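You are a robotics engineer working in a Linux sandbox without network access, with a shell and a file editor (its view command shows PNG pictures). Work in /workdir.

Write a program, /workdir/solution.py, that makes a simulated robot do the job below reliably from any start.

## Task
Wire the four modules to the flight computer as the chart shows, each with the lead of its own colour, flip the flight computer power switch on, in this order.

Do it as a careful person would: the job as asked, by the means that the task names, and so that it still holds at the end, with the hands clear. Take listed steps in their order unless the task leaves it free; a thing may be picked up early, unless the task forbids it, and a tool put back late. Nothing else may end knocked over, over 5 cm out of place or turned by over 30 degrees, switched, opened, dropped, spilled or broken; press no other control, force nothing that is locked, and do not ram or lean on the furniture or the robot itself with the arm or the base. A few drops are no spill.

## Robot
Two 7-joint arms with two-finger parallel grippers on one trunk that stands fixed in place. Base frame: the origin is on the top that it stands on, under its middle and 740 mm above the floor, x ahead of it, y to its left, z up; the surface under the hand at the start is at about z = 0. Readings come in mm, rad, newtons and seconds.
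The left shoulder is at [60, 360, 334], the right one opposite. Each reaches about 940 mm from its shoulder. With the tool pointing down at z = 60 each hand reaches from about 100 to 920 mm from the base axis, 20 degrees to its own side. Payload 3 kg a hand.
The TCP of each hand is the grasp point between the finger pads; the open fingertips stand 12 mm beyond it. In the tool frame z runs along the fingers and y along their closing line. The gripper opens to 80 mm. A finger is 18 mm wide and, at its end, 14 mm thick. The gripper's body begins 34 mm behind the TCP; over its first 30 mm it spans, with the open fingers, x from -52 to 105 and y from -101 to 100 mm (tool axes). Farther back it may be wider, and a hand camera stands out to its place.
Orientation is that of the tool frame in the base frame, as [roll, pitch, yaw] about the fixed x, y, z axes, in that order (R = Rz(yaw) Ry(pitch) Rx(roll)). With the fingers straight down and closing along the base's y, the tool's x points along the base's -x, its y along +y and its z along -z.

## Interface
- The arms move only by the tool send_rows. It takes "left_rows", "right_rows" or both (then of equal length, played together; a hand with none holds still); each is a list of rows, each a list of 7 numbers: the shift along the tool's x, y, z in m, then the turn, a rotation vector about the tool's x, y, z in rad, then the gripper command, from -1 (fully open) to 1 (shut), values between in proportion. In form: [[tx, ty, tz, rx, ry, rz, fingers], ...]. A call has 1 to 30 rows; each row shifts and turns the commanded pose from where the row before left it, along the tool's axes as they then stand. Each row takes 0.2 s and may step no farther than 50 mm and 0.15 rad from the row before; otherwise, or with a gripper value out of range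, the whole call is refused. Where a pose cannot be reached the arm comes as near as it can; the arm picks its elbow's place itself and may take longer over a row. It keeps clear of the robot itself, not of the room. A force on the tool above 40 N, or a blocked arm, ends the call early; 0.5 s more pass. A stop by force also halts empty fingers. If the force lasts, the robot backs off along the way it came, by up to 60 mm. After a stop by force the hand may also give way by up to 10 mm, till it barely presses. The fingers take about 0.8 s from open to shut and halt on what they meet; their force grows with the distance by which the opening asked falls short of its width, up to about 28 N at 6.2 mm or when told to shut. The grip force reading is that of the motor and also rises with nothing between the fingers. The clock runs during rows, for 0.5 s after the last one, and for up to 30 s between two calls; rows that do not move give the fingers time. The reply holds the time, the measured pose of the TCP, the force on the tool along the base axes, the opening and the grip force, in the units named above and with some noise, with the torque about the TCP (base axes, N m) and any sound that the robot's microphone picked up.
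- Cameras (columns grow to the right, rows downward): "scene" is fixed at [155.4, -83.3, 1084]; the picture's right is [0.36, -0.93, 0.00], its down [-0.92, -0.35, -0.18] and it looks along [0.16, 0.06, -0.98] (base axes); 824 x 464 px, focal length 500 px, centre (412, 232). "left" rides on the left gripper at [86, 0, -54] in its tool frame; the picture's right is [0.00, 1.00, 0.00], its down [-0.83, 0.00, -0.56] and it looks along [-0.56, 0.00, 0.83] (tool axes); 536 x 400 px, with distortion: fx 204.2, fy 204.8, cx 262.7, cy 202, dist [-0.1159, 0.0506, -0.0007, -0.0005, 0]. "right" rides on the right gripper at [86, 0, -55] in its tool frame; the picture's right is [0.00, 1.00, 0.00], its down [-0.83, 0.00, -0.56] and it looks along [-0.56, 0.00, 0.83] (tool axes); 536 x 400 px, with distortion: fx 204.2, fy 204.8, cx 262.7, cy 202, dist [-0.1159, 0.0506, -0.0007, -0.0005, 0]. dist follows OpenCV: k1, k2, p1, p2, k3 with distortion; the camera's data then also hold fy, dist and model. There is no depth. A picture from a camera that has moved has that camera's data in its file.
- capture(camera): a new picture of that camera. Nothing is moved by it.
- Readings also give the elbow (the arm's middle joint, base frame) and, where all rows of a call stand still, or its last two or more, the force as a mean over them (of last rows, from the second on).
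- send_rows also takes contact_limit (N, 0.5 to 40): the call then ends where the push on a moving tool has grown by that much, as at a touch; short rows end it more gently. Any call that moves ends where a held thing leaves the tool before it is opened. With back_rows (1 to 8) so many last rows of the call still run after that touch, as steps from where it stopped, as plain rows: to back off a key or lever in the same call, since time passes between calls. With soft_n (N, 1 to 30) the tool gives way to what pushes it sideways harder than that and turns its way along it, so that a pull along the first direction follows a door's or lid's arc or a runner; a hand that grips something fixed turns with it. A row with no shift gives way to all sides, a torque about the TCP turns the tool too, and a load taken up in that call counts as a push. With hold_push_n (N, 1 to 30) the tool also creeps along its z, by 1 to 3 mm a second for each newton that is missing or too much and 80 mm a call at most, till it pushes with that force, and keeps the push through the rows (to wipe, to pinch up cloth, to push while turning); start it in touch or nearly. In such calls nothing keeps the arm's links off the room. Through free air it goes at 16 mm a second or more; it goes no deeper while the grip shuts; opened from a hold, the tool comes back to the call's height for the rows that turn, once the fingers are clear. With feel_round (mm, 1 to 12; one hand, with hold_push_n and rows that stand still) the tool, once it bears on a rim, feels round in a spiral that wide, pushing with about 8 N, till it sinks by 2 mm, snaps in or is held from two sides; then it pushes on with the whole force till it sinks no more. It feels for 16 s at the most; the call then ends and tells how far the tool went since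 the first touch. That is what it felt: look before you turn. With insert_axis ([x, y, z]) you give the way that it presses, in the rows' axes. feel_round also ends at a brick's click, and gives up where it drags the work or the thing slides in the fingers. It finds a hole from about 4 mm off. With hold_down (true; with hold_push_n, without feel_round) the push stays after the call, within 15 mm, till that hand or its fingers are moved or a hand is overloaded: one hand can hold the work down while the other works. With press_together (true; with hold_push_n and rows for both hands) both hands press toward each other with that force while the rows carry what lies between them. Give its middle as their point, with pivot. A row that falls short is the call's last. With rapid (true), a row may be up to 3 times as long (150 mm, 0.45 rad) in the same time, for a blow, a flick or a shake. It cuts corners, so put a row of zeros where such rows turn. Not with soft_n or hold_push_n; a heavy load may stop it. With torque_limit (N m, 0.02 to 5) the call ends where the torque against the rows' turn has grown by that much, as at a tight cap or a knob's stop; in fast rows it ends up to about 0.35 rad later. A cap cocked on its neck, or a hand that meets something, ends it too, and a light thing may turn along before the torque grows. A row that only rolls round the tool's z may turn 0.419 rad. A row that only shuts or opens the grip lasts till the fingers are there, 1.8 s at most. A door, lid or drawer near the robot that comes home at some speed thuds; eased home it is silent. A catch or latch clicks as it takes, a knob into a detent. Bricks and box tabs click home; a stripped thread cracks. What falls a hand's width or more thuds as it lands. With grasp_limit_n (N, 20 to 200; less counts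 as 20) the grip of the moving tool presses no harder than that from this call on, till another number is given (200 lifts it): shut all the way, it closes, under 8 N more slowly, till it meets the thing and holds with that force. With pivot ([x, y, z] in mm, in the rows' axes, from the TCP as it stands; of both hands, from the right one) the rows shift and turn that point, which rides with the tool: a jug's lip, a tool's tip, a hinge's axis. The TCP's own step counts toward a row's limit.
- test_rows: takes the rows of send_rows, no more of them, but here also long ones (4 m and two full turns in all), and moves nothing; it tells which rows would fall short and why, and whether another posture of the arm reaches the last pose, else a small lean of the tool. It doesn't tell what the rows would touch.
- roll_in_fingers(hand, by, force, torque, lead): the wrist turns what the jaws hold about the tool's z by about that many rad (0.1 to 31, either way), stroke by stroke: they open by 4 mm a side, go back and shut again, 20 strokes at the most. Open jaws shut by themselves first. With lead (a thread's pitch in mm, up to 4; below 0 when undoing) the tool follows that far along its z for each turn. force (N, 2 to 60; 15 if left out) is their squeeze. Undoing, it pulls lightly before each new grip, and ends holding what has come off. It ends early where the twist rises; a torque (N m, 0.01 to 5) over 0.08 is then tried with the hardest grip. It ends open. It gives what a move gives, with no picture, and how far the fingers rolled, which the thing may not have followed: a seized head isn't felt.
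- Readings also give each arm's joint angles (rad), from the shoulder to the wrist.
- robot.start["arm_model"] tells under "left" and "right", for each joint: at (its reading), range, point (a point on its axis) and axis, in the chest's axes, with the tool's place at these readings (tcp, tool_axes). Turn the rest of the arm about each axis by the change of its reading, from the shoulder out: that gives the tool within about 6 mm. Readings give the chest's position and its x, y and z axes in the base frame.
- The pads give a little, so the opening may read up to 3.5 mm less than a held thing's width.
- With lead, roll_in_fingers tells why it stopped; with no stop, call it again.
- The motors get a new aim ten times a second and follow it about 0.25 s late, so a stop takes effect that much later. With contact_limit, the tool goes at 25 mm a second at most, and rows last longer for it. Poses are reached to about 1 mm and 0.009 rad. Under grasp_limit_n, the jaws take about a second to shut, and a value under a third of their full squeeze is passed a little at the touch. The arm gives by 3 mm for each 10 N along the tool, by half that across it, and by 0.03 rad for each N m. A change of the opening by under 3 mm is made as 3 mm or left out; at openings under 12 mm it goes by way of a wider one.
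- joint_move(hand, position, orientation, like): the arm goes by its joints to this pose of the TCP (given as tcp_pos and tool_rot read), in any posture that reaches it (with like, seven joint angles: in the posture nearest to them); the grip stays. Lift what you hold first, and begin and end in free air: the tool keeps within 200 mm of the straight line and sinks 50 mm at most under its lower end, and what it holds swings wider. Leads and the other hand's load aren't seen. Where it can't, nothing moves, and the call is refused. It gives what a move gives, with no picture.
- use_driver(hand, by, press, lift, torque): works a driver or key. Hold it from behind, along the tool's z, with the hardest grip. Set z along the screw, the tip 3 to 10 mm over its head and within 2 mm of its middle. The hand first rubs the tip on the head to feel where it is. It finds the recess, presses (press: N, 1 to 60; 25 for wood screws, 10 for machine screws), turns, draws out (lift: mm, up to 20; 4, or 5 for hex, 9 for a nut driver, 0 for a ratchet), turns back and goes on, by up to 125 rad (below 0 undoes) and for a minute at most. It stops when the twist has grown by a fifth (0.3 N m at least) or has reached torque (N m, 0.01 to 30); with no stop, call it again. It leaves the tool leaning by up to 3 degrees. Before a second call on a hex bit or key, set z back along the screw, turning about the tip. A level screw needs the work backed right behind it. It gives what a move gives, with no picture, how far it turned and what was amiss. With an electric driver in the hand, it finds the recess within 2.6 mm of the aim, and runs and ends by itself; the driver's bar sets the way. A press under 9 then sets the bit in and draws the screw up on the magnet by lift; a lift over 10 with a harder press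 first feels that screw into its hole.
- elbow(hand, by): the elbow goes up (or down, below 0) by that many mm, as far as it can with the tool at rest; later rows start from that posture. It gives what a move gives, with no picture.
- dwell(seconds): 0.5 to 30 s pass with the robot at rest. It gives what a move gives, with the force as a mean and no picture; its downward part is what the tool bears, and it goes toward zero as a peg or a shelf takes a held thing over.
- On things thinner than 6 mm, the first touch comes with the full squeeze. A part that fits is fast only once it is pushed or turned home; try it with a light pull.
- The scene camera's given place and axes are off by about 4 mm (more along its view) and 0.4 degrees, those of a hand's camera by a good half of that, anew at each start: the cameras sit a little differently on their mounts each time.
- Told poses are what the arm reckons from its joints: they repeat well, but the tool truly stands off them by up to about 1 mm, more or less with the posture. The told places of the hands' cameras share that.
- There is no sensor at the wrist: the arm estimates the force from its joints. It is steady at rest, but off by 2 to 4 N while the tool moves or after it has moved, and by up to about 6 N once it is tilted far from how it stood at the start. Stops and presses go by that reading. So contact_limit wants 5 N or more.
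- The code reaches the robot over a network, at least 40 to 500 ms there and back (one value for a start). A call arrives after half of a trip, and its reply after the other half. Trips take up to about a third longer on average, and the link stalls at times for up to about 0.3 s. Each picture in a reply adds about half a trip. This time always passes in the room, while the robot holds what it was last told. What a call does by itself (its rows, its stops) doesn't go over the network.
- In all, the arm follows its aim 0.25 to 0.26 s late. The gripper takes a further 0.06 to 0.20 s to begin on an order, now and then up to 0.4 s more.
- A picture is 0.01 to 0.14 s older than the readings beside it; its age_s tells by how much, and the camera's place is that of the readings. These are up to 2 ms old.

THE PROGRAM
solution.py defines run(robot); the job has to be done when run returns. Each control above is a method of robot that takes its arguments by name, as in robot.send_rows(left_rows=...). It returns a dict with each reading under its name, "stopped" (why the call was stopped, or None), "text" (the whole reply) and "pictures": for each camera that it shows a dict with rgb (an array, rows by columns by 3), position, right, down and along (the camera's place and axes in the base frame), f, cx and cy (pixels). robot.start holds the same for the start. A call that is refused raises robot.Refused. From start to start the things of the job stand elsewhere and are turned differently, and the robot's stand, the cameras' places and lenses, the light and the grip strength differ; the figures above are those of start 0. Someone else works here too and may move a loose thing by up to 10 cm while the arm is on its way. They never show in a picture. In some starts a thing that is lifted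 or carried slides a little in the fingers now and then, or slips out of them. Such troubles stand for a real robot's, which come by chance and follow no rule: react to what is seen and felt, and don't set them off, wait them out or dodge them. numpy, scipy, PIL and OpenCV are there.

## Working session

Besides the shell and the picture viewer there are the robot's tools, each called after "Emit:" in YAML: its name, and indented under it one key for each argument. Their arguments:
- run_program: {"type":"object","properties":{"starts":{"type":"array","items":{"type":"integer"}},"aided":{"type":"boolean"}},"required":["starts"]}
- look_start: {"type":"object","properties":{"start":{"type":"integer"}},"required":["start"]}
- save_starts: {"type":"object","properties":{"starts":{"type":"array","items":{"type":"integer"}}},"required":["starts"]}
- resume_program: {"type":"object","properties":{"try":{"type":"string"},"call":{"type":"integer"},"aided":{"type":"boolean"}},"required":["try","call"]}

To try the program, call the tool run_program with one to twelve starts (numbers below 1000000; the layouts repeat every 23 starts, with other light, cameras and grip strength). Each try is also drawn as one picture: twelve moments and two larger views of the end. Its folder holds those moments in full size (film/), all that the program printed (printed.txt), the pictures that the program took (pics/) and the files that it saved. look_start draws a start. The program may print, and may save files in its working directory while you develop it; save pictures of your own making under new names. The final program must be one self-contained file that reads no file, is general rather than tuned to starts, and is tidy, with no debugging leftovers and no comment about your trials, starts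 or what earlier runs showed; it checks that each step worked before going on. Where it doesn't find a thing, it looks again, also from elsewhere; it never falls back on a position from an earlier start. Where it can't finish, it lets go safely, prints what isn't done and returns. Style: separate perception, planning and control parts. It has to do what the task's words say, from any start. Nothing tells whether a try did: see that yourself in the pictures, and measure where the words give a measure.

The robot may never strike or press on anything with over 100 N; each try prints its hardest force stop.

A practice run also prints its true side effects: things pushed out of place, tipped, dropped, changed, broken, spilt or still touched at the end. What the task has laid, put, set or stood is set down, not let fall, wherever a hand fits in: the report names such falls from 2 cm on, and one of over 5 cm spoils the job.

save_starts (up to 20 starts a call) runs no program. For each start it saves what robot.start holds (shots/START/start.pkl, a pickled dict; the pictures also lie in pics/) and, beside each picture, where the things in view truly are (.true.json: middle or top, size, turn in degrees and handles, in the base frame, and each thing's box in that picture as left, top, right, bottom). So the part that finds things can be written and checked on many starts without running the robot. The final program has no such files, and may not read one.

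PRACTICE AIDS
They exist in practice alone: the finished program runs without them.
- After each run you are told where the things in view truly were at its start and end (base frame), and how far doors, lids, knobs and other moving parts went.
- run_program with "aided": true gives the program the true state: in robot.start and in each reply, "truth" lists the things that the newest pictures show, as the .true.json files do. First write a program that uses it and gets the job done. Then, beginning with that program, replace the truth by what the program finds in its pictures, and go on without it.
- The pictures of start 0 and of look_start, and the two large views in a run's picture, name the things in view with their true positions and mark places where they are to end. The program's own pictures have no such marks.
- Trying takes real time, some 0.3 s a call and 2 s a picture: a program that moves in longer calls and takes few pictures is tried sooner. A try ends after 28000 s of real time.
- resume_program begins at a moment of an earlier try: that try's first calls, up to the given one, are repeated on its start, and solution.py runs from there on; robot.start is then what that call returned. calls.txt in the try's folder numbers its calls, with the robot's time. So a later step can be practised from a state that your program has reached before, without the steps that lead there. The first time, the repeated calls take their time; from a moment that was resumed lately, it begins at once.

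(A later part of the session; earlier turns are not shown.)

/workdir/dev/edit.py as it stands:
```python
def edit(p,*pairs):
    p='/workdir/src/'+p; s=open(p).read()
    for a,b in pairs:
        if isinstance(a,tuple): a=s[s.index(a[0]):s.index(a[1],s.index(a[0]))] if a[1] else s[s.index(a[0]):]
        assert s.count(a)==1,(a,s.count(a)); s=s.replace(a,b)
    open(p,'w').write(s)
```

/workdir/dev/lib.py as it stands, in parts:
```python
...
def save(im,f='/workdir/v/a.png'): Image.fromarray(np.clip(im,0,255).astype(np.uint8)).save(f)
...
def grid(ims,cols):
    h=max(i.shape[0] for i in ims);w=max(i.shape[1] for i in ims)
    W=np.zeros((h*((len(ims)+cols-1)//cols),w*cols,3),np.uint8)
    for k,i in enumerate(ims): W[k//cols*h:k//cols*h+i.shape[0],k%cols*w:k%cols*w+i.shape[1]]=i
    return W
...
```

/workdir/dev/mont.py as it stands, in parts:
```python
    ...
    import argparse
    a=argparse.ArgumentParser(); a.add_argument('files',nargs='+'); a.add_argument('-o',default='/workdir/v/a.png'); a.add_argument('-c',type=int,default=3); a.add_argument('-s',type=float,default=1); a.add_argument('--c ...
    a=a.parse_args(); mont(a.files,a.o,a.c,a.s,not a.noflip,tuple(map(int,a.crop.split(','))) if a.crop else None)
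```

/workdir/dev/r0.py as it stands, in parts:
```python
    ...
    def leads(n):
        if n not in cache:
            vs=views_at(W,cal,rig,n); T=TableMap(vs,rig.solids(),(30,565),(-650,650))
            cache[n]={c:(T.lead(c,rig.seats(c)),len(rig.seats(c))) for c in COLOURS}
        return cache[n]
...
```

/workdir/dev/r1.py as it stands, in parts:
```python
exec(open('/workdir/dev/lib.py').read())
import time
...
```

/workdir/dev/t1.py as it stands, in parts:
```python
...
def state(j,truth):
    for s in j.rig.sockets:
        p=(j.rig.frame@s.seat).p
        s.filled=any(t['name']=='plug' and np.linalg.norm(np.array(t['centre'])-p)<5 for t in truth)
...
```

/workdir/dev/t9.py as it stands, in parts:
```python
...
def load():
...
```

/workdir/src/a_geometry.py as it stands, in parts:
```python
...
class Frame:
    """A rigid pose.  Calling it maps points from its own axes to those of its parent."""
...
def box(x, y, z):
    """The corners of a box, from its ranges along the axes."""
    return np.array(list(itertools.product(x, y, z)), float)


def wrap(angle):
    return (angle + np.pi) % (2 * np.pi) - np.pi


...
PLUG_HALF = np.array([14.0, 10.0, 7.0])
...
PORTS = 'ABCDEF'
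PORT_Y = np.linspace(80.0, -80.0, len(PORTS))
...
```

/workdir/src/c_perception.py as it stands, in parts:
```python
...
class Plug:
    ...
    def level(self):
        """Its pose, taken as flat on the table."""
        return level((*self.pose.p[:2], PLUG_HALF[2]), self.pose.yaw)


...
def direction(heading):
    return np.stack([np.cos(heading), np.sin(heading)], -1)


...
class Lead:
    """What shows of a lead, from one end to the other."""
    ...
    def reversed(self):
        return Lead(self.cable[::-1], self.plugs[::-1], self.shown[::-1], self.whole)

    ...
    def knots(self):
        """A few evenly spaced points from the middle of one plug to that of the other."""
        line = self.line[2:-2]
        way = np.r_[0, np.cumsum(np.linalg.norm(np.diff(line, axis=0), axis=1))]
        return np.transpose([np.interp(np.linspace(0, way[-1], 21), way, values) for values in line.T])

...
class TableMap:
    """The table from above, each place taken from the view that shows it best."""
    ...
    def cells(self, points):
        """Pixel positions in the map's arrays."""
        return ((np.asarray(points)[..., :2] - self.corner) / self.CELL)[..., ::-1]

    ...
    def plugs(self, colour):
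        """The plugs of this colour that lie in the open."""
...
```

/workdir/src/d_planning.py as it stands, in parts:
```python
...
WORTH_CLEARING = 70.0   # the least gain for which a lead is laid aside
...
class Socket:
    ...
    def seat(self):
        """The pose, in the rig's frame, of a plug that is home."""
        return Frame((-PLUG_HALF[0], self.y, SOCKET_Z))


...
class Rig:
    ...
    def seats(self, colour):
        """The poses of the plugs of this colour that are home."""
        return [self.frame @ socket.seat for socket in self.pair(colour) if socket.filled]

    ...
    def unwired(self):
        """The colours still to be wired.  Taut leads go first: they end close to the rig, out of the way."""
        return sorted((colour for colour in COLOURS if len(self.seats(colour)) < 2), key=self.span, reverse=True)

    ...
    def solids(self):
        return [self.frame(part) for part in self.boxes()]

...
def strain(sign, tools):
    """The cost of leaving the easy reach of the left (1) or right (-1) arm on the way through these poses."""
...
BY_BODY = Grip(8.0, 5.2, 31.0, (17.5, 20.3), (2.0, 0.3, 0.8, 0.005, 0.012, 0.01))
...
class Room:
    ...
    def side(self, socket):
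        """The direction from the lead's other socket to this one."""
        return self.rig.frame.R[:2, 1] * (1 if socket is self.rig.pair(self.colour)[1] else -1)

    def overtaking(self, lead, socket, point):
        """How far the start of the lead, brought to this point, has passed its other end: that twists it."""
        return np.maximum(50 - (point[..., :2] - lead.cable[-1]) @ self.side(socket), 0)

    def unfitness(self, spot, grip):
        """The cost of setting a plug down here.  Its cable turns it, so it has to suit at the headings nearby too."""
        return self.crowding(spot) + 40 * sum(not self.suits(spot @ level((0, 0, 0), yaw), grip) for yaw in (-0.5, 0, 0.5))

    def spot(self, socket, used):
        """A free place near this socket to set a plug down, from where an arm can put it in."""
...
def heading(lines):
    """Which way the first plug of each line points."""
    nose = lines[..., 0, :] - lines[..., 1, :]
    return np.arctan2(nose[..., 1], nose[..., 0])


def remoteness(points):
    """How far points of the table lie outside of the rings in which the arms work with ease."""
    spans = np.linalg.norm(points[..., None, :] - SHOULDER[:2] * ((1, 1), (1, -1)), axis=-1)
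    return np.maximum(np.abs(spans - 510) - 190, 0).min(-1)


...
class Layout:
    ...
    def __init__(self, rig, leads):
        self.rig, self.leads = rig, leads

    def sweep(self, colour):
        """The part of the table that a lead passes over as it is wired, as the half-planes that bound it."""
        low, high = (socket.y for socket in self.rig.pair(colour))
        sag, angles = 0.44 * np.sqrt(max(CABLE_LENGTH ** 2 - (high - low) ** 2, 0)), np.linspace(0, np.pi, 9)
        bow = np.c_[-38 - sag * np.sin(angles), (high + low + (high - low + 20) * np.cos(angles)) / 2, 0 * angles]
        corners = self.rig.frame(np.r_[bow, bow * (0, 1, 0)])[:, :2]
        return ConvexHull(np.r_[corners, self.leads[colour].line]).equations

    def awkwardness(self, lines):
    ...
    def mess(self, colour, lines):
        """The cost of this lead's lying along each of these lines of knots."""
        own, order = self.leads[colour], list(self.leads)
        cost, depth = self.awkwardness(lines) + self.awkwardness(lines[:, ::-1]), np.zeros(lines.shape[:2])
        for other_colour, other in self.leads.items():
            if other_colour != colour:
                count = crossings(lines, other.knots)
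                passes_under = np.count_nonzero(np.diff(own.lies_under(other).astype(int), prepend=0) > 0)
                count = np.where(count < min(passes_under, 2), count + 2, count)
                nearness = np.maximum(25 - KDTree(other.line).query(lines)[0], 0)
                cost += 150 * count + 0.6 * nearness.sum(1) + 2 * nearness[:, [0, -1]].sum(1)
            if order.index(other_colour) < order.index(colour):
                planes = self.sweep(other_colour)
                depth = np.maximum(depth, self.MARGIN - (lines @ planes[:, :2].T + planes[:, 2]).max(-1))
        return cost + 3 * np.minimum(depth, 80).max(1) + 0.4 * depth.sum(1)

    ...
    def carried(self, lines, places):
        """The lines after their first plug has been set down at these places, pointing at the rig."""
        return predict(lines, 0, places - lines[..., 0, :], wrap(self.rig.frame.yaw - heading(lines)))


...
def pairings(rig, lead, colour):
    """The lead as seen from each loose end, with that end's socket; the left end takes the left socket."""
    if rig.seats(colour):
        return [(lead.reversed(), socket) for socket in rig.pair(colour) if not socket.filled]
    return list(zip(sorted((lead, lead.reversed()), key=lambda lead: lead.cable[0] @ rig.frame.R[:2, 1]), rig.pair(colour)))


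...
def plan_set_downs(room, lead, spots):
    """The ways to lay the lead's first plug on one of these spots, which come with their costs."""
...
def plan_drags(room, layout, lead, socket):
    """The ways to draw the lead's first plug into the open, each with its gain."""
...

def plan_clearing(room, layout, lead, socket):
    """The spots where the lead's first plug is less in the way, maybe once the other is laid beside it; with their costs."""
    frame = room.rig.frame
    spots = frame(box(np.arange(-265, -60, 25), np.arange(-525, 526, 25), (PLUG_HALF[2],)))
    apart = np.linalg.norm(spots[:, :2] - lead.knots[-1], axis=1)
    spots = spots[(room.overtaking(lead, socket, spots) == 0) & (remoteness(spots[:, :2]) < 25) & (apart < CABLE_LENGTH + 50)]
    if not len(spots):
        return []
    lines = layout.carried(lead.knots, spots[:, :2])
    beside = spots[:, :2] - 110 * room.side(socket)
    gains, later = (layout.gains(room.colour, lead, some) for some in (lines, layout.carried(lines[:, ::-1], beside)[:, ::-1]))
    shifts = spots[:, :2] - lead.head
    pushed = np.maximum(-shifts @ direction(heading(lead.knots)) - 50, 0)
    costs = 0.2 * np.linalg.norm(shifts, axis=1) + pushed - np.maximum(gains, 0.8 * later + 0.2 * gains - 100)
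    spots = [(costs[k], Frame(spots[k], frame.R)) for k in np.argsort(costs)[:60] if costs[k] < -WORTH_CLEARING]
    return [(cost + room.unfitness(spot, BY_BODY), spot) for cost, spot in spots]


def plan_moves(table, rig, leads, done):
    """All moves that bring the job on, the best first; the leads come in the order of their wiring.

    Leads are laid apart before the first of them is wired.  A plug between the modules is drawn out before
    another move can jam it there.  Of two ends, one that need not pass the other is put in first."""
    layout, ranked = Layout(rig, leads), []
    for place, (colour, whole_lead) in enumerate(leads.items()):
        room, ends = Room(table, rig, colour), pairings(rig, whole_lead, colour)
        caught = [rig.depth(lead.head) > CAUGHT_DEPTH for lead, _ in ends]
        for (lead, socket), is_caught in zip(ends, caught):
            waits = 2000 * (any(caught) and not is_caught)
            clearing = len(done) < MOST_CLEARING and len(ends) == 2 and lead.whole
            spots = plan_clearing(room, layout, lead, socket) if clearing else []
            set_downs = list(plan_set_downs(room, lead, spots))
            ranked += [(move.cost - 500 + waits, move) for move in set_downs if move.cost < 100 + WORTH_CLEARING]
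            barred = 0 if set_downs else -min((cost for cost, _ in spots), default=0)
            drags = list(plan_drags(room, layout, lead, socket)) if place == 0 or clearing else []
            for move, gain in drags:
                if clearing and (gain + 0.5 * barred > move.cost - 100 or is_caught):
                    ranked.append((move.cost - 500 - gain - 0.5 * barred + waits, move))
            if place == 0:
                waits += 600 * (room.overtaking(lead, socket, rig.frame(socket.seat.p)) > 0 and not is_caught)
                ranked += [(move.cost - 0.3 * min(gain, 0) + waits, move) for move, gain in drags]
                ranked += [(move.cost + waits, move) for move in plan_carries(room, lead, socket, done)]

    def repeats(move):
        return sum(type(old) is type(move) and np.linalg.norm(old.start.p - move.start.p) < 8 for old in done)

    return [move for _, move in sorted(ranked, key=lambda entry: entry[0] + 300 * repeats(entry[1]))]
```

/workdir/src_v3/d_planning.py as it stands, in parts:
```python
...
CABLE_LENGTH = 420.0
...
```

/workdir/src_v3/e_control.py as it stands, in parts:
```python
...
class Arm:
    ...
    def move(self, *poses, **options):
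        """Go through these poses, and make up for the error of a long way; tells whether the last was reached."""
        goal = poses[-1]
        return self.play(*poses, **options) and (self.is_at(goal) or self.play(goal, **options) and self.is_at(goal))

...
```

```bash
cd /workdir && cat > dev/sim.py <<'EOF'
# closed-loop test of the planner on a chain model, with bookkeeping of who lies on top
exec(open('/workdir/dev/lib.py').read())
import json,time,argparse,os
from scipy.optimize import brentq
from scipy.interpolate import CubicSpline
COL={'red':(230,0,0),'yellow':(220,170,0),'green':(0,150,0),'blue':(0,60,230)}
def res(line,n,smooth=False):
    s=np.r_[0,np.cumsum(np.linalg.norm(np.diff(line,axis=0),axis=1))]; t=np.linspace(0,s[-1],n)
    return CubicSpline(s,line)(t) if smooth else np.c_[np.interp(t,s,line[:,0]),np.interp(t,s,line[:,1])]
def initial(k):
    T=[]
    for f in glob.glob(f'/workdir/shots/{k}/pics/*.true.json'): T+=json.load(open(f))
    y0=[t for t in T if t['name']=='wiring chart'][0]['centre'][1]
    T=json.load(open(f'/workdir/shots/{k}/pics/000_scene.true.json'))
    P=[t for t in T if t['name']=='plug']; assert len(P)==8,len(P)
    lines={}
    for c,(a,b) in zip(('red','yellow','green','blue'),zip(P[::2],P[1::2])):
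        da,db=(direction(np.radians((t['yaw']+180)%180-90)) for t in (a,b)); pa,pb=np.array(a['centre'][:2])-2*da,np.array(b['centre'][:2])-2*db
        def curve(l):
            qa,qb=pa-l*da,pb-l*db; w=0.66*np.linalg.norm(qa-qb); t=np.linspace(0,1,30)[:,None]
            return np.r_[[pa],(1-t)**3*qa+3*t*(1-t)**2*(qa-w*da)+3*t*t*(1-t)*(qb-w*db)+t**3*qb,[pb]]
        lines[c]=res(curve(brentq(lambda l:np.linalg.norm(np.diff(curve(l),axis=0),axis=1).sum()-475,20,230)),21)
    return y0,lines
def xings(a,b):
    out=[]; da,db=np.diff(a,axis=0),np.diff(b,axis=0); cr=lambda u,v:u[...,0]*v[...,1]-u[...,1]*v[...,0]
    den=cr(da[:,None],db[None])+1e-12; d=b[None,:-1]-a[:-1,None]; s,t=cr(d,db[None])/den,cr(d,da[:,None])/den
    return [(i+s[i,j],j+t[i,j],den[i,j]>0) for i,j in np.argwhere((s>=0)&(s<1)&(t>=0)&(t<1))]
class World:
    def __init__(s,k,seed):
        y0,s.L=initial(k); rnd=np.random.default_rng(seed*100+k); s.events=[]
        order=sorted(s.L,key=lambda c:-s.L[c][:,1].mean())
        S=[Socket(f'{c}-m',c,y,True) for c,y in (('red',310),('yellow',190),('green',-190),('blue',-310))]+[Socket('port '+PORTS[i],c,PORT_Y[i],False) for c,i in (('red',4),('yellow',0),('green',5),('blue',2))]
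        s.rig=Rig(level((455,y0,0)),S); s.X={}
        for a,b in itertools.combinations(COL,2):
            top=rnd.choice([a,b]); s.X[a,b]=[[*x,top if rnd.random()<0.7 else (a if top==b else b)] for x in xings(s.L[a],s.L[b])]
        s.home={c:[False,False] for c in COL}
    def update(s,c,lifted):
        for (a,b),old in s.X.items():
            if c not in (a,b): continue
            o=b if c==a else a; i=0 if c==a else 1; new=[[*x,None] for x in xings(s.L[a],s.L[b])]; left=list(old)
            for d,k,j in sorted((abs(n[0]-p[0])+abs(n[1]-p[1]),k,j) for k,n in enumerate(new) for j,p in enumerate(old) if n[2]==p[2]):
                if new[k][3] is None and old[j] in left and (d<6 or len(new)==len(old)): new[k][3]=old[j][3]; left.remove(old[j])
            wired='!' if any(s.home[o]) else ''
            for n in new:
                if n[3] is None:
                    n[3]=c
                    if abs(n[i]-lifted)>4: s.events.append(('tow' if min(n[i],20-n[i])<1.5 else 'plough')+wired+':'+o[0])
            if any(p[3]==o for p in left): s.events.append(('CLASP' if len(left)==2 and left[0][3]!=left[1][3] else 'UNDER')+wired+':'+o[0])
            s.X[a,b]=new
    def lead_along(s,c,k,flip,pts,turn):
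        line=s.L[c][::-1] if flip else s.L[c]; anch=s.home[c][0 if flip else 1]
        tot=sum(np.linalg.norm(np.diff(pts,axis=0),axis=1))+1e-6; way=np.zeros(2); first=line; rest=None
        steps=res(np.array(pts)+np.arange(len(pts))[:,None]*1e-3,int(tot/22)+3)
        for line in trajectory(line,k,steps-steps[0],turn,anch):
            s.L[c]=line[::-1] if flip else line; s.update(c,20-k if flip else k)
    def do(s,m,rnd):
        c=m.colour; line=s.L[c]
        if isinstance(m,Drag):
            k=np.linalg.norm(line[:-1]+line[1:]-2*m.start.p[:2],axis=1).argmin(); flip=s.home[c][0] or (k>10 and not s.home[c][1])
            s.lead_along(c,19-k if flip else k,flip,[m.start.p[:2],m.end.p[:2]+rnd.normal(0,5,2)],wrap(m.end.yaw-m.start.yaw))
        else:
            flip=np.linalg.norm(line[-1]-m.start.p[:2])<np.linalg.norm(line[0]-m.start.p[:2]); off=(line[-1] if flip else line[0])-m.tools[2].p[:2]
            pts=[t.p[:2]+off for t in m.tools[2:]]; pts[-1]=(s.rig.frame@m.socket.seat).p[:2] if m.socket else m.spot.p[:2]+rnd.normal(0,4,2)
            s.lead_along(c,0,flip,pts,wrap(-m.start.yaw))
            if m.socket: m.socket.filled=True; s.home[c][int(flip)]=True
    def see(s):
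        T=TableMap.__new__(TableMap); T.corner=np.array([30.,-650]); shape=(357,867); T.tints={}; T.thick={}; leads={}
        for c,kn in s.L.items():
            D=res(kn,96,True); m=np.zeros(shape,np.uint8); th=m.copy()
            cv2.polylines(m,[T.cells(D).round().astype(np.int32)],False,1,2); plugs=[]
            for d,home in zip((D,D[::-1]),s.home[c]):
                pose=level((*d[0],7),heading(d[[0,4]])); plugs.append(None if home or (pose.p[0]>480) else Plug(pose,1.))
                cv2.fillConvexPoly(th,T.cells(pose(np.array([[-14,-10,0],[-14,10,0],[14,10,0],[14,-10,0]]))).round().astype(np.int32),1)
            T.tints[c]=2.0*(m|th); T.thick[c]=th; shown=np.ones(96)
            for (a,b),X in s.X.items():
                for x in X:
                    if c in (a,b) and x[3]!=c: shown[int(round(x[0 if c==a else 1]*95/20))]=0.2
            l=Lead(D[5:-5],plugs,shown[5:-5],True); leads[c]=l.reversed() if s.home[c][1] else l
        return T,{c:leads[c] for c in s.rig.unwired()}
    def draw(s,m=None,text='',sc=0.3):
        im=np.full((int(440*sc)+10,int(1200*sc),3),235,np.uint8); y0=s.rig.frame.p[1]
        px=lambda p:np.stack([(600-(np.array(p)[...,1]-y0))*sc,(540-np.array(p)[...,0])*sc+8],-1).round().astype(np.int32)
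        for b in s.rig.solids():
            if b[:,0].max()>470: cv2.rectangle(im,tuple(px(b.min(0)).tolist()),tuple(px(b.max(0)).tolist()),(170,170,170),-1)
        for c,l in s.L.items():
            cv2.polylines(im,[px(l)],False,COL[c],1,cv2.LINE_AA)
            for e in (l[:2],l[-2:]): cv2.polylines(im,[px(e)],False,COL[c],4)
        for (a,b),X in s.X.items():
            for x in X: cv2.circle(im,tuple(px([np.interp(x[0],np.arange(21),v) for v in s.L[a].T]).tolist()),3,COL[x[3]],1)
        if m: cv2.arrowedLine(im,tuple(px(m.start.p).tolist()),tuple(px(m.end.p if isinstance(m,Drag) else m.tools[-1].p).tolist()),(255,0,255) if isinstance(m,Drag) else (0,0,0),1,tipLength=0.08)
        cv2.putText(im,text,(2,im.shape[0]-4),0,0.36,(0,0,0)); im[-1]=im[:,-1]=0
        return im
def trajectory(knots,held,shifts,turn,anch):
    start=knots@(1,1j); n=len(start); follows,bends=np.tril(np.ones((n,n-1)),-1),np.diff(np.eye(n+1)[2:],axis=0)
    springs,friction=3000*bends.T@bends,np.r_[8,np.ones(n-2),8]; state,points,links=np.zeros(n+1),start,np.diff(start)
    for j,sh in enumerate(shifts[1:]):
        aims=points.copy(); aims[held]=start[held]+sh@(1,1j); aims[held+1]=aims[held]+np.diff(start)[held]*np.exp(1j*turn*min((j+1)/(len(shifts)-1)*1.3,1))
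        for _ in range(4):
            w=friction/(np.abs(points-aims)+3); w[[held,held+1]+[-2,-1]*bool(anch)]=100
            J=np.concatenate([np.broadcast_to((1,1j),(n,2)),1j*links*follows],-1); W=J.conj().T*w
            state-=np.linalg.solve((W@J).real+springs,(W@(points-aims)).real+springs@state)
            links=np.diff(start)*np.exp(1j*state[2:]); points=start[0]+state[0]+1j*state[1]+follows@links
        yield np.c_[points.real,points.imag]
def show(m):
    return m.colour[0]+('D' if isinstance(m,Drag) else '+' if m.socket else 's')
def one(k,seed,most=40):
    w=World(k,seed); done=[]; ims=[]; out=[]; rnd=np.random.default_rng(seed); t=time.time()
    while w.rig.unwired() and len(done)<most:
        T,L=w.see(); ms=plan_moves(T,w.rig,L,done); ms=[m for m in ms[:20] if strain(m.sign,m.tools)<250] or ms
        if not ms: out.append('NONE'); break
        m=ms[0]; im=w.draw(m); w.events=[]; w.do(m,rnd); done.append(m)
        ev=sorted(set(w.events)); out.append(show(m)+('('+','.join(e for e in ev if e[0].isupper())+')' if any(e[0].isupper() for e in ev) else '')+('~' if any(e[0].islower() for e in ev) else ''))
        cv2.putText(im,f'{k}.{len(done)} {show(m)}{"LR"[m.sign<0]} {m.cost:.0f} '+' '.join(ev),(2,im.shape[0]-4),0,0.36,(0,0,0)); ims.append(im)
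    ims.append(w.draw())
    pickle.dump(ims,open(f'/tmp/sim_{k}.pkl','wb'))
    return f'{k}: {len(done)} '+' '.join(out)+' %ds'%(time.time()-t)
if 'sim.py' in sys.argv[0]:
    a=argparse.ArgumentParser(); a.add_argument('ks',nargs='+',type=int); a.add_argument('-s',type=int,default=0); a.add_argument('-v',action='store_true'); a.add_argument('-m',type=int,default=40); a=a.parse_args()
    if not a.v:
        from multiprocessing import Pool
        with Pool(2) as p:
            for r in p.starmap(one,[(k,a.s,a.m) for k in a.ks],1): print(r)
    save(grid(sum([pickle.load(open(f'/tmp/sim_{k}.pkl','rb')) for k in a.ks],[])[:40],4))
EOF
export OMP_NUM_THREADS=1 OPENBLAS_NUM_THREADS=1; time python3 dev/sim.py 0 15
```

```text
multiprocessing.pool.RemoteTraceback: 
"""
Traceback (most recent call last):
  File "/workdir/dev/sim.py", line 107, in one
    w=World(k,seed); done=[]; ims=[]; out=[]; rnd=np.random.default_rng(seed); t=time.time()
  File "/workdir/dev/sim.py", line 30, in __init__
    y0,s.L=initial(k); rnd=np.random.default_rng(seed*100+k); s.events=[]
           ~~~~~~~^^^
  File "/workdir/dev/sim.py", line 13, in initial
    y0=[t for t in T if t['name']=='wiring chart'][0]['centre'][1]
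                        ~^^^^^^^^
TypeError: string indices must be integers, not 'str'
"""

The above exception was the direct cause of the following exception:

Traceback (most recent call last):
  File "/workdir/dev/sim.py", line 122, in <module>
    for r in p.starmap(one,[(k,a.s,a.m) for k in a.ks],1): print(r)
             ~~~~~~~~~^^^^^^^^^^^^^^^^^^^^^^^^^^^^^^^^^^^
TypeError: string indices must be integers, not 'str'

real	0m0.623s
user	0m0.475s
sys	0m0.075s
```

View /workdir/v/a.png

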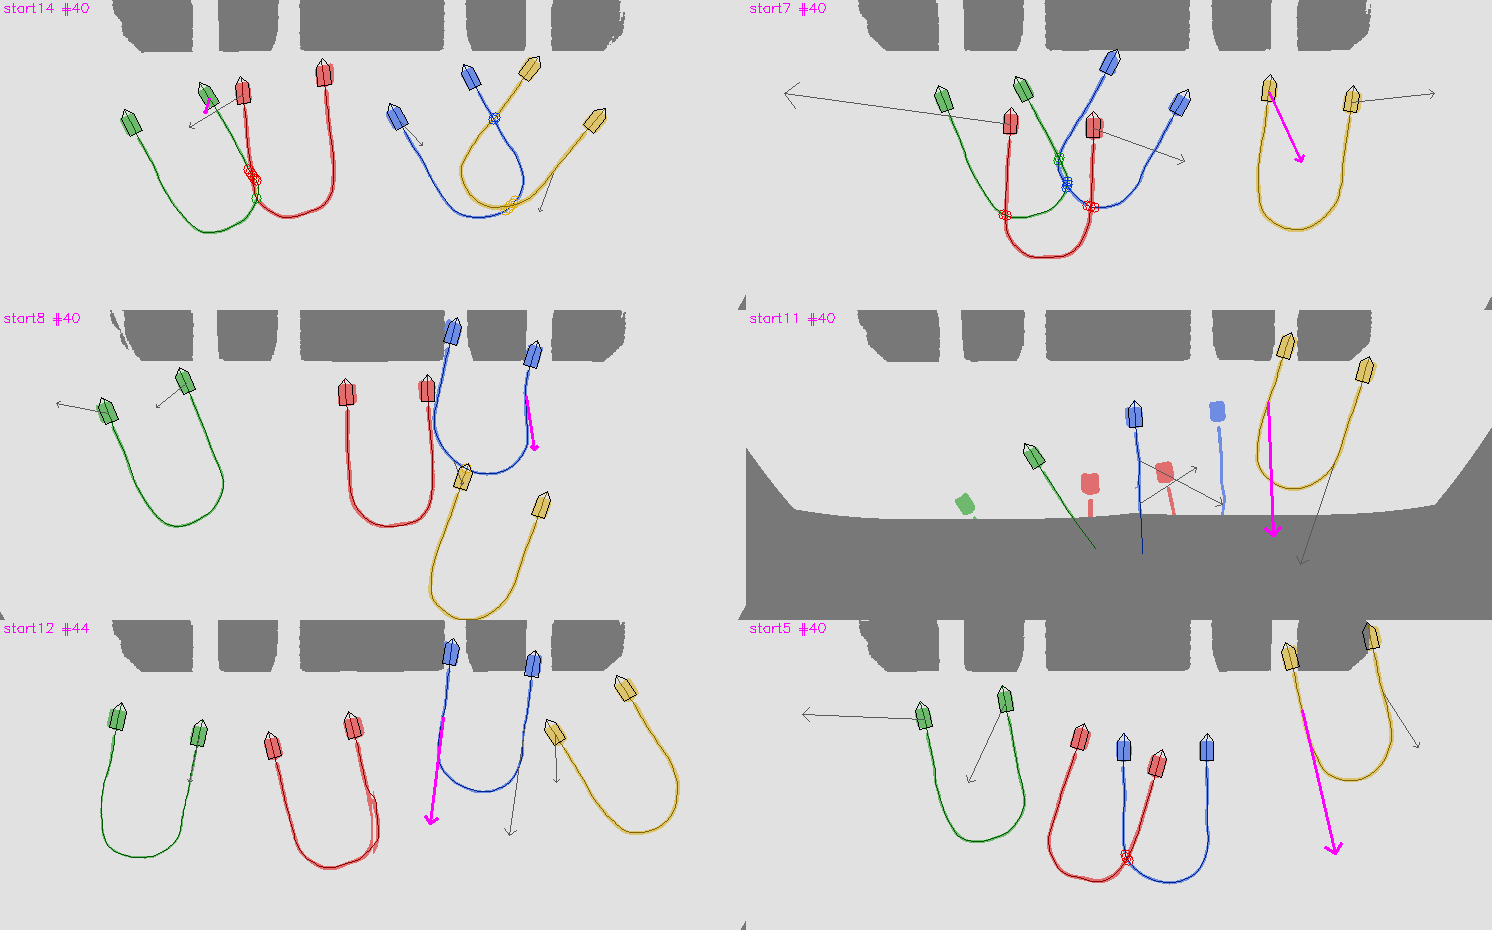

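```bash
cd /workdir && sed -i "s/T+=json.load(open(f))/T+=json.load(open(f))['things']/; s/000_scene.true.json'))/000_scene.true.json'))['things']/" dev/sim.py && export OMP_NUM_THREADS=1 OPENBLAS_NUM_THREADS=1; time python3 dev/sim.py 0 15 2>&1 | tail -12
```

```text
0: 12 ys bs gs r+ r+ b+~ b+ y+ y+ g+~ gs g+ 59s
15: 18 ys~ yD bs gs rD rs~ gs gs r+~ gs(UNDER!:r) r+ b+ yD(UNDER!:b) b+ y+ y+ g+ g+ 92s
real	1m33.239s
user	2m25.531s
sys	0m0.347s
```

View /workdir/v/a.png

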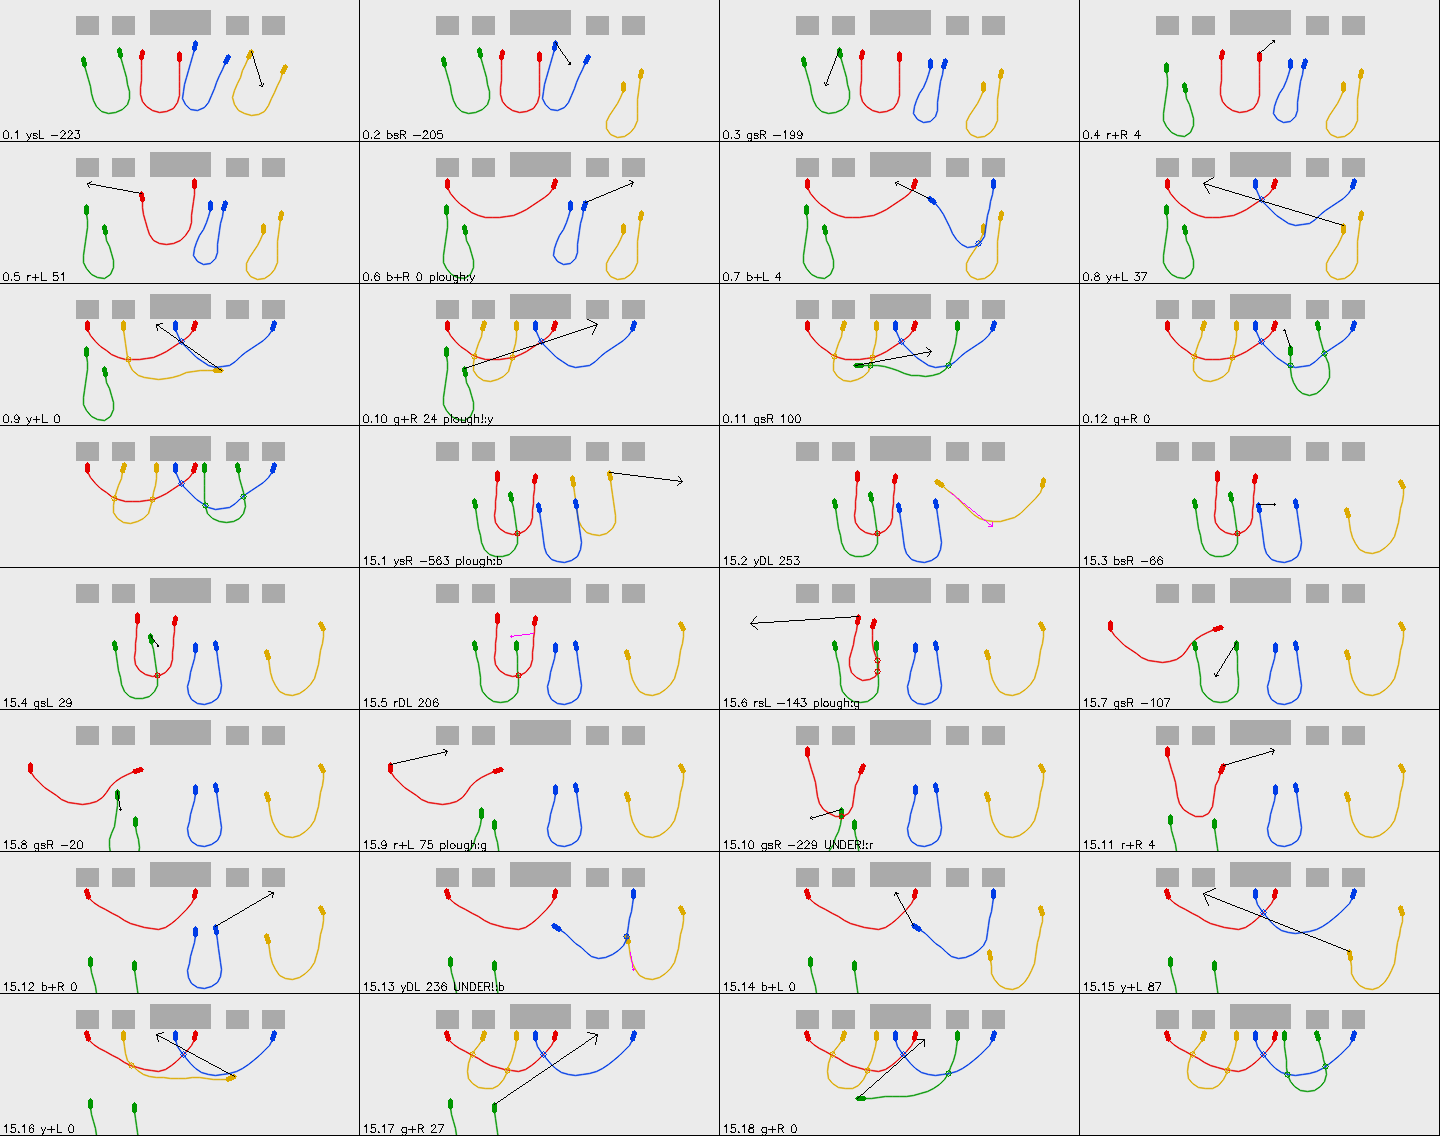

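```bash
cd /workdir && cat > /tmp/e2.py <<'EOF'
exec(open('/workdir/dev/edit.py').read())
edit('d_planning.py',
("        self.rig, self.leads = rig, leads\n","        self.rig, self.leads = rig, leads\n        self.sweeps = {colour: self.sweep(colour) for colour in leads}\n"),
("""        corners = self.rig.frame(np.r_[bow, bow * (0, 1, 0)])[:, :2]
        return ConvexHull(np.r_[corners, self.leads[colour].line]).equations
""","""        lines = [self.rig.frame(np.r_[bow, bow * (0, 1, 0)])[:, :2], self.leads[colour].line]
        if not self.rig.seats(colour):
            for lead, socket in pairings(self.rig, self.leads[colour], colour):
                lines += list(self.carried(lead.knots, self.rig.frame([socket.seat.p])[:, :2]))
        return ConvexHull(np.concatenate(lines)).equations
"""),
("planes = self.sweep(other_colour)","planes = self.sweeps[other_colour]"),
(("def plan_clearing","def plan_moves"),'''def effort(lines, places):
    """The cost of taking the first plug of the lines to these places; a cable that is pushed goes astray."""
    shifts = places - lines[..., 0, :]
    return 0.2 * np.linalg.norm(shifts, axis=1) + 1.5 * np.maximum(-(shifts * direction(heading(lines))).sum(1) - 40, 0)


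def plan_clearing(room, layout, lead, socket):
    """The spots where the lead's first plug is less in the way, maybe once the other is laid beside it; with their costs."""
    frame = room.rig.frame
    places = frame(box(np.arange(-265, -60, 25), np.arange(-525, 526, 25), (0,)))[:, :2]
    places = places[(room.overtaking(lead, socket, places) == 0) & (remoteness(places) < 25)
                    & (np.linalg.norm(places - lead.knots[-1], axis=1) < CABLE_LENGTH + 50)]
    if not len(places):
        return []
    lines, beside = layout.carried(lead.knots, places), places - 110 * room.side(socket)
    gains, later = (layout.gains(room.colour, lead, some) for some in (lines, layout.carried(lines[:, ::-1], beside)[:, ::-1]))
    later = 0.8 * later + 0.2 * gains - 100 - effort(lines[:, ::-1], beside)
    costs = effort(lead.knots, places) - np.where(np.linalg.norm(places - lead.head, axis=1) > 60, np.maximum(gains, later), gains)
    spots = [(costs[k], Frame((*places[k], PLUG_HALF[2]), frame.R)) for k in np.argsort(costs)[:60] if costs[k] < -WORTH_CLEARING]
    return [(cost + room.unfitness(spot, BY_BODY), spot) for cost, spot in spots]


'''),
(("            set_downs = list(plan_set_downs","            if place == 0:\n                waits"),'''            set_downs = list(plan_set_downs(room, lead, spots))
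            ranked += [(move.cost - 500 + waits, move) for move in set_downs if move.cost < 170]
            barred = clearing and not set_downs and (is_caught or spots)
            drags = list(plan_drags(room, layout, lead, socket)) if place == 0 or barred else []
            ranked += [(move.cost - 700 - gain + waits, move) for move, gain in drags if barred]
'''))
EOF
python3 /tmp/e2.py; export OMP_NUM_THREADS=1 OPENBLAS_NUM_THREADS=1; time python3 dev/sim.py 0 15 1 2 3 4 5 6 7 8 9 10 2>&1 | tail -12
```

```text
The above exception was the direct cause of the following exception:

Traceback (most recent call last):
  File "/workdir/dev/sim.py", line 122, in <module>
    for r in p.starmap(one,[(k,a.s,a.m) for k in a.ks],1): print(r)
             ~~~~~~~~~^^^^^^^^^^^^^^^^^^^^^^^^^^^^^^^^^^^
IndexError: list index out of range
real	2m45.724s
user	5m10.223s
sys	0m0.932s
```

```bash
cd /workdir && python3 - <<'EOF'
import json,glob
for k in range(23):
    T=[]
    for f in glob.glob(f'/workdir/shots/{k}/pics/*.true.json'): T+=json.load(open(f))['things']
    S=json.load(open(f'/workdir/shots/{k}/pics/000_scene.true.json'))['things']
    print(k,[t['centre'][1] for t in T if t['name']=='wiring chart'][:1],[t['pivot'][1] for t in T if 'switch' in t['name']][:1],sum(t['name']=='plug' for t in S),end=' | ')
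EOF
```

```text
0 [0.0] [-70.0] 8 | 1 [0.0] [-70.0] 8 | 2 [] [-70.0] 8 | 3 [0.0] [-70.0] 8 | 4 [100.0] [30.0] 8 | 5 [] [-70.0] 8 | 6 [] [-70.0] 8 | 7 [50.0] [-20.0] 8 | 8 [0.0] [-70.0] 8 | 9 [100.0] [30.0] 8 | 10 [0.0] [-70.0] 8 | 11 [0.0] [-70.0] 8 | 12 [] [-70.0] 8 | 13 [0.0] [-70.0] 8 | 14 [0.0] [-70.0] 8 | 15 [0.0] [-70.0] 8 | 16 [0.0] [-70.0] 8 | 17 [-100.0] [-170.0] 8 | 18 [0.0] [-70.0] 8 | 19 [-63.0] [-120.0] 8 | 20 [50.0] [-20.0] 8 | 21 [-100.0] [-170.0] 8 | 22 [100.0] [30.0] 8 | 
```

```bash
cd /workdir && python3 - <<'EOF'
s=open('dev/sim.py').read()
s=s.replace("y0=[t for t in T if t['name']=='wiring chart'][0]['centre'][1]","y0=[t for t in T if 'switch' in t['name']][0]['pivot'][1]+70")
s=s.replace("for r in p.starmap(one,[(k,a.s,a.m) for k in a.ks],1): print(r)","for r in [p.apply_async(one,(k,a.s,a.m)) for k in a.ks]: print(r.get(),flush=True)")
s="import os; os.environ['OMP_NUM_THREADS']=os.environ['OPENBLAS_NUM_THREADS']='1'\n"+s
open('dev/sim.py','w').write(s)
EOF
(python3 dev/sim.py $(seq 0 22) > /tmp/sim.txt 2>&1 &) ; sleep 560; cat /tmp/sim.txt
```

```text
0: 13 bs ys gs r+ gs r+ b+ b+ y+ y+ g+~ gD g+ 27s
1: 17 yD bs ys gs gs r+ bD r+ b+~ yD(UNDER!:b) ys b+ y+ y+ g+~ gs g+ 37s
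2: 16 ys bs gs ys ys gs gs r+ ys r+ b+ b+ y+ y+ g+~ g+ 36s
3: 13 bD~ yD gD gs r+ r+ b+ b+ y+ y+~ g+~ gD g+ 31s
4: 14 bD ys gs gs r+ bs r+ b+ ys b+ y+ y+ g+~ g+ 33s
5: 17 yD gs rs bs~ bs rD(UNDER:b) yD r+ gs r+~ b+ b+ y+~ yD y+ g+~ g+ 37s
6: 15 gD ys ys gs r+ bs r+ b+ b+ ys~ y+ yD y+ g+~ g+ 34s
7: 20 ys bs(CLASP:g)~ bs~ rs gs gs r+ rs rs rs rD r+ b+ b+ y+~ yD y+ g+~ gs g+ 39s
8: 16 yD bD(CLASP:r) yD bD gs r+ rD r+ b+~ yD b+ y+ y+ g+~ gs g+ 38s
9: 37 gs gs bs~ ys r+ rs rs rs rD rs rD rs rs rs rs rs rD rD rs rD rs rD rs rs rD rs rs rD r+ b+~ b+ y+ y+ gs~ g+ gD g+ 63s
10: 14 gD ys gs gs r+ r+ b+ b+ ys~ y+ y+ g+~ gs g+ 32s
11: 15 yD bs~ rs gs r+ r+ b+~ b+ y+~ yD y+ gs g+ gs g+ 31s
12: 13 bD gs ys r+ r+ b+ bD b+ y+~ y+ g+~ gs g+ 28s
13: 16 bD ys gs rs r+~ r+ gD(UNDER!:r) b+ b+ ys~ y+~ gD(UNDER!:y) y+ g+~ gD g+ 34s
14: 15 yD gs(CLASP:r) gs bs~ yD r+ gs r+ b+ b+ y+ y+ g+~ gD g+ 33s
15: 15 ys~ ys bs gs r+ r+ gD b+ ys b+ y+ y+~ g+ gs(UNDER!:y) g+ 35s
16: 17 bs gD gs gs ys gs r+ r+ b+ ys b+ y+~ yD y+ g+~ gD g+ 36s
17: 17 rD bs gs ys bs r+ r+ b+ bD bD bD b+ y+~ y+ g+~ gs g+ 34s
18: 13 bs gs ys r+ r+ b+ b+ y+~ yD y+ g+~ gD g+ 26s
19: 22 yD rs bs bD ys(CLASP:b) ys bs ys gs gD r+ r+ b+ bs b+ ys y+ ys y+ g+~ gs g+ 48s
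20: 14 yD rD bs gs r+~ r+ b+ b+ y+ yD y+ g+~ gs g+ 25s
21: 17 ys yD gs gs gs r+ bs r+ b+ bD b+ ys ys y+ y+~ g+ g+ 27s
22: 14 gD bs ys gs gs r+ r+ b+ yD b+ y+ y+~ g+~ g+ 21s
```

```bash
cd /workdir && python3 dev/sim.py -v 7 8
```

```text
(no output)
```

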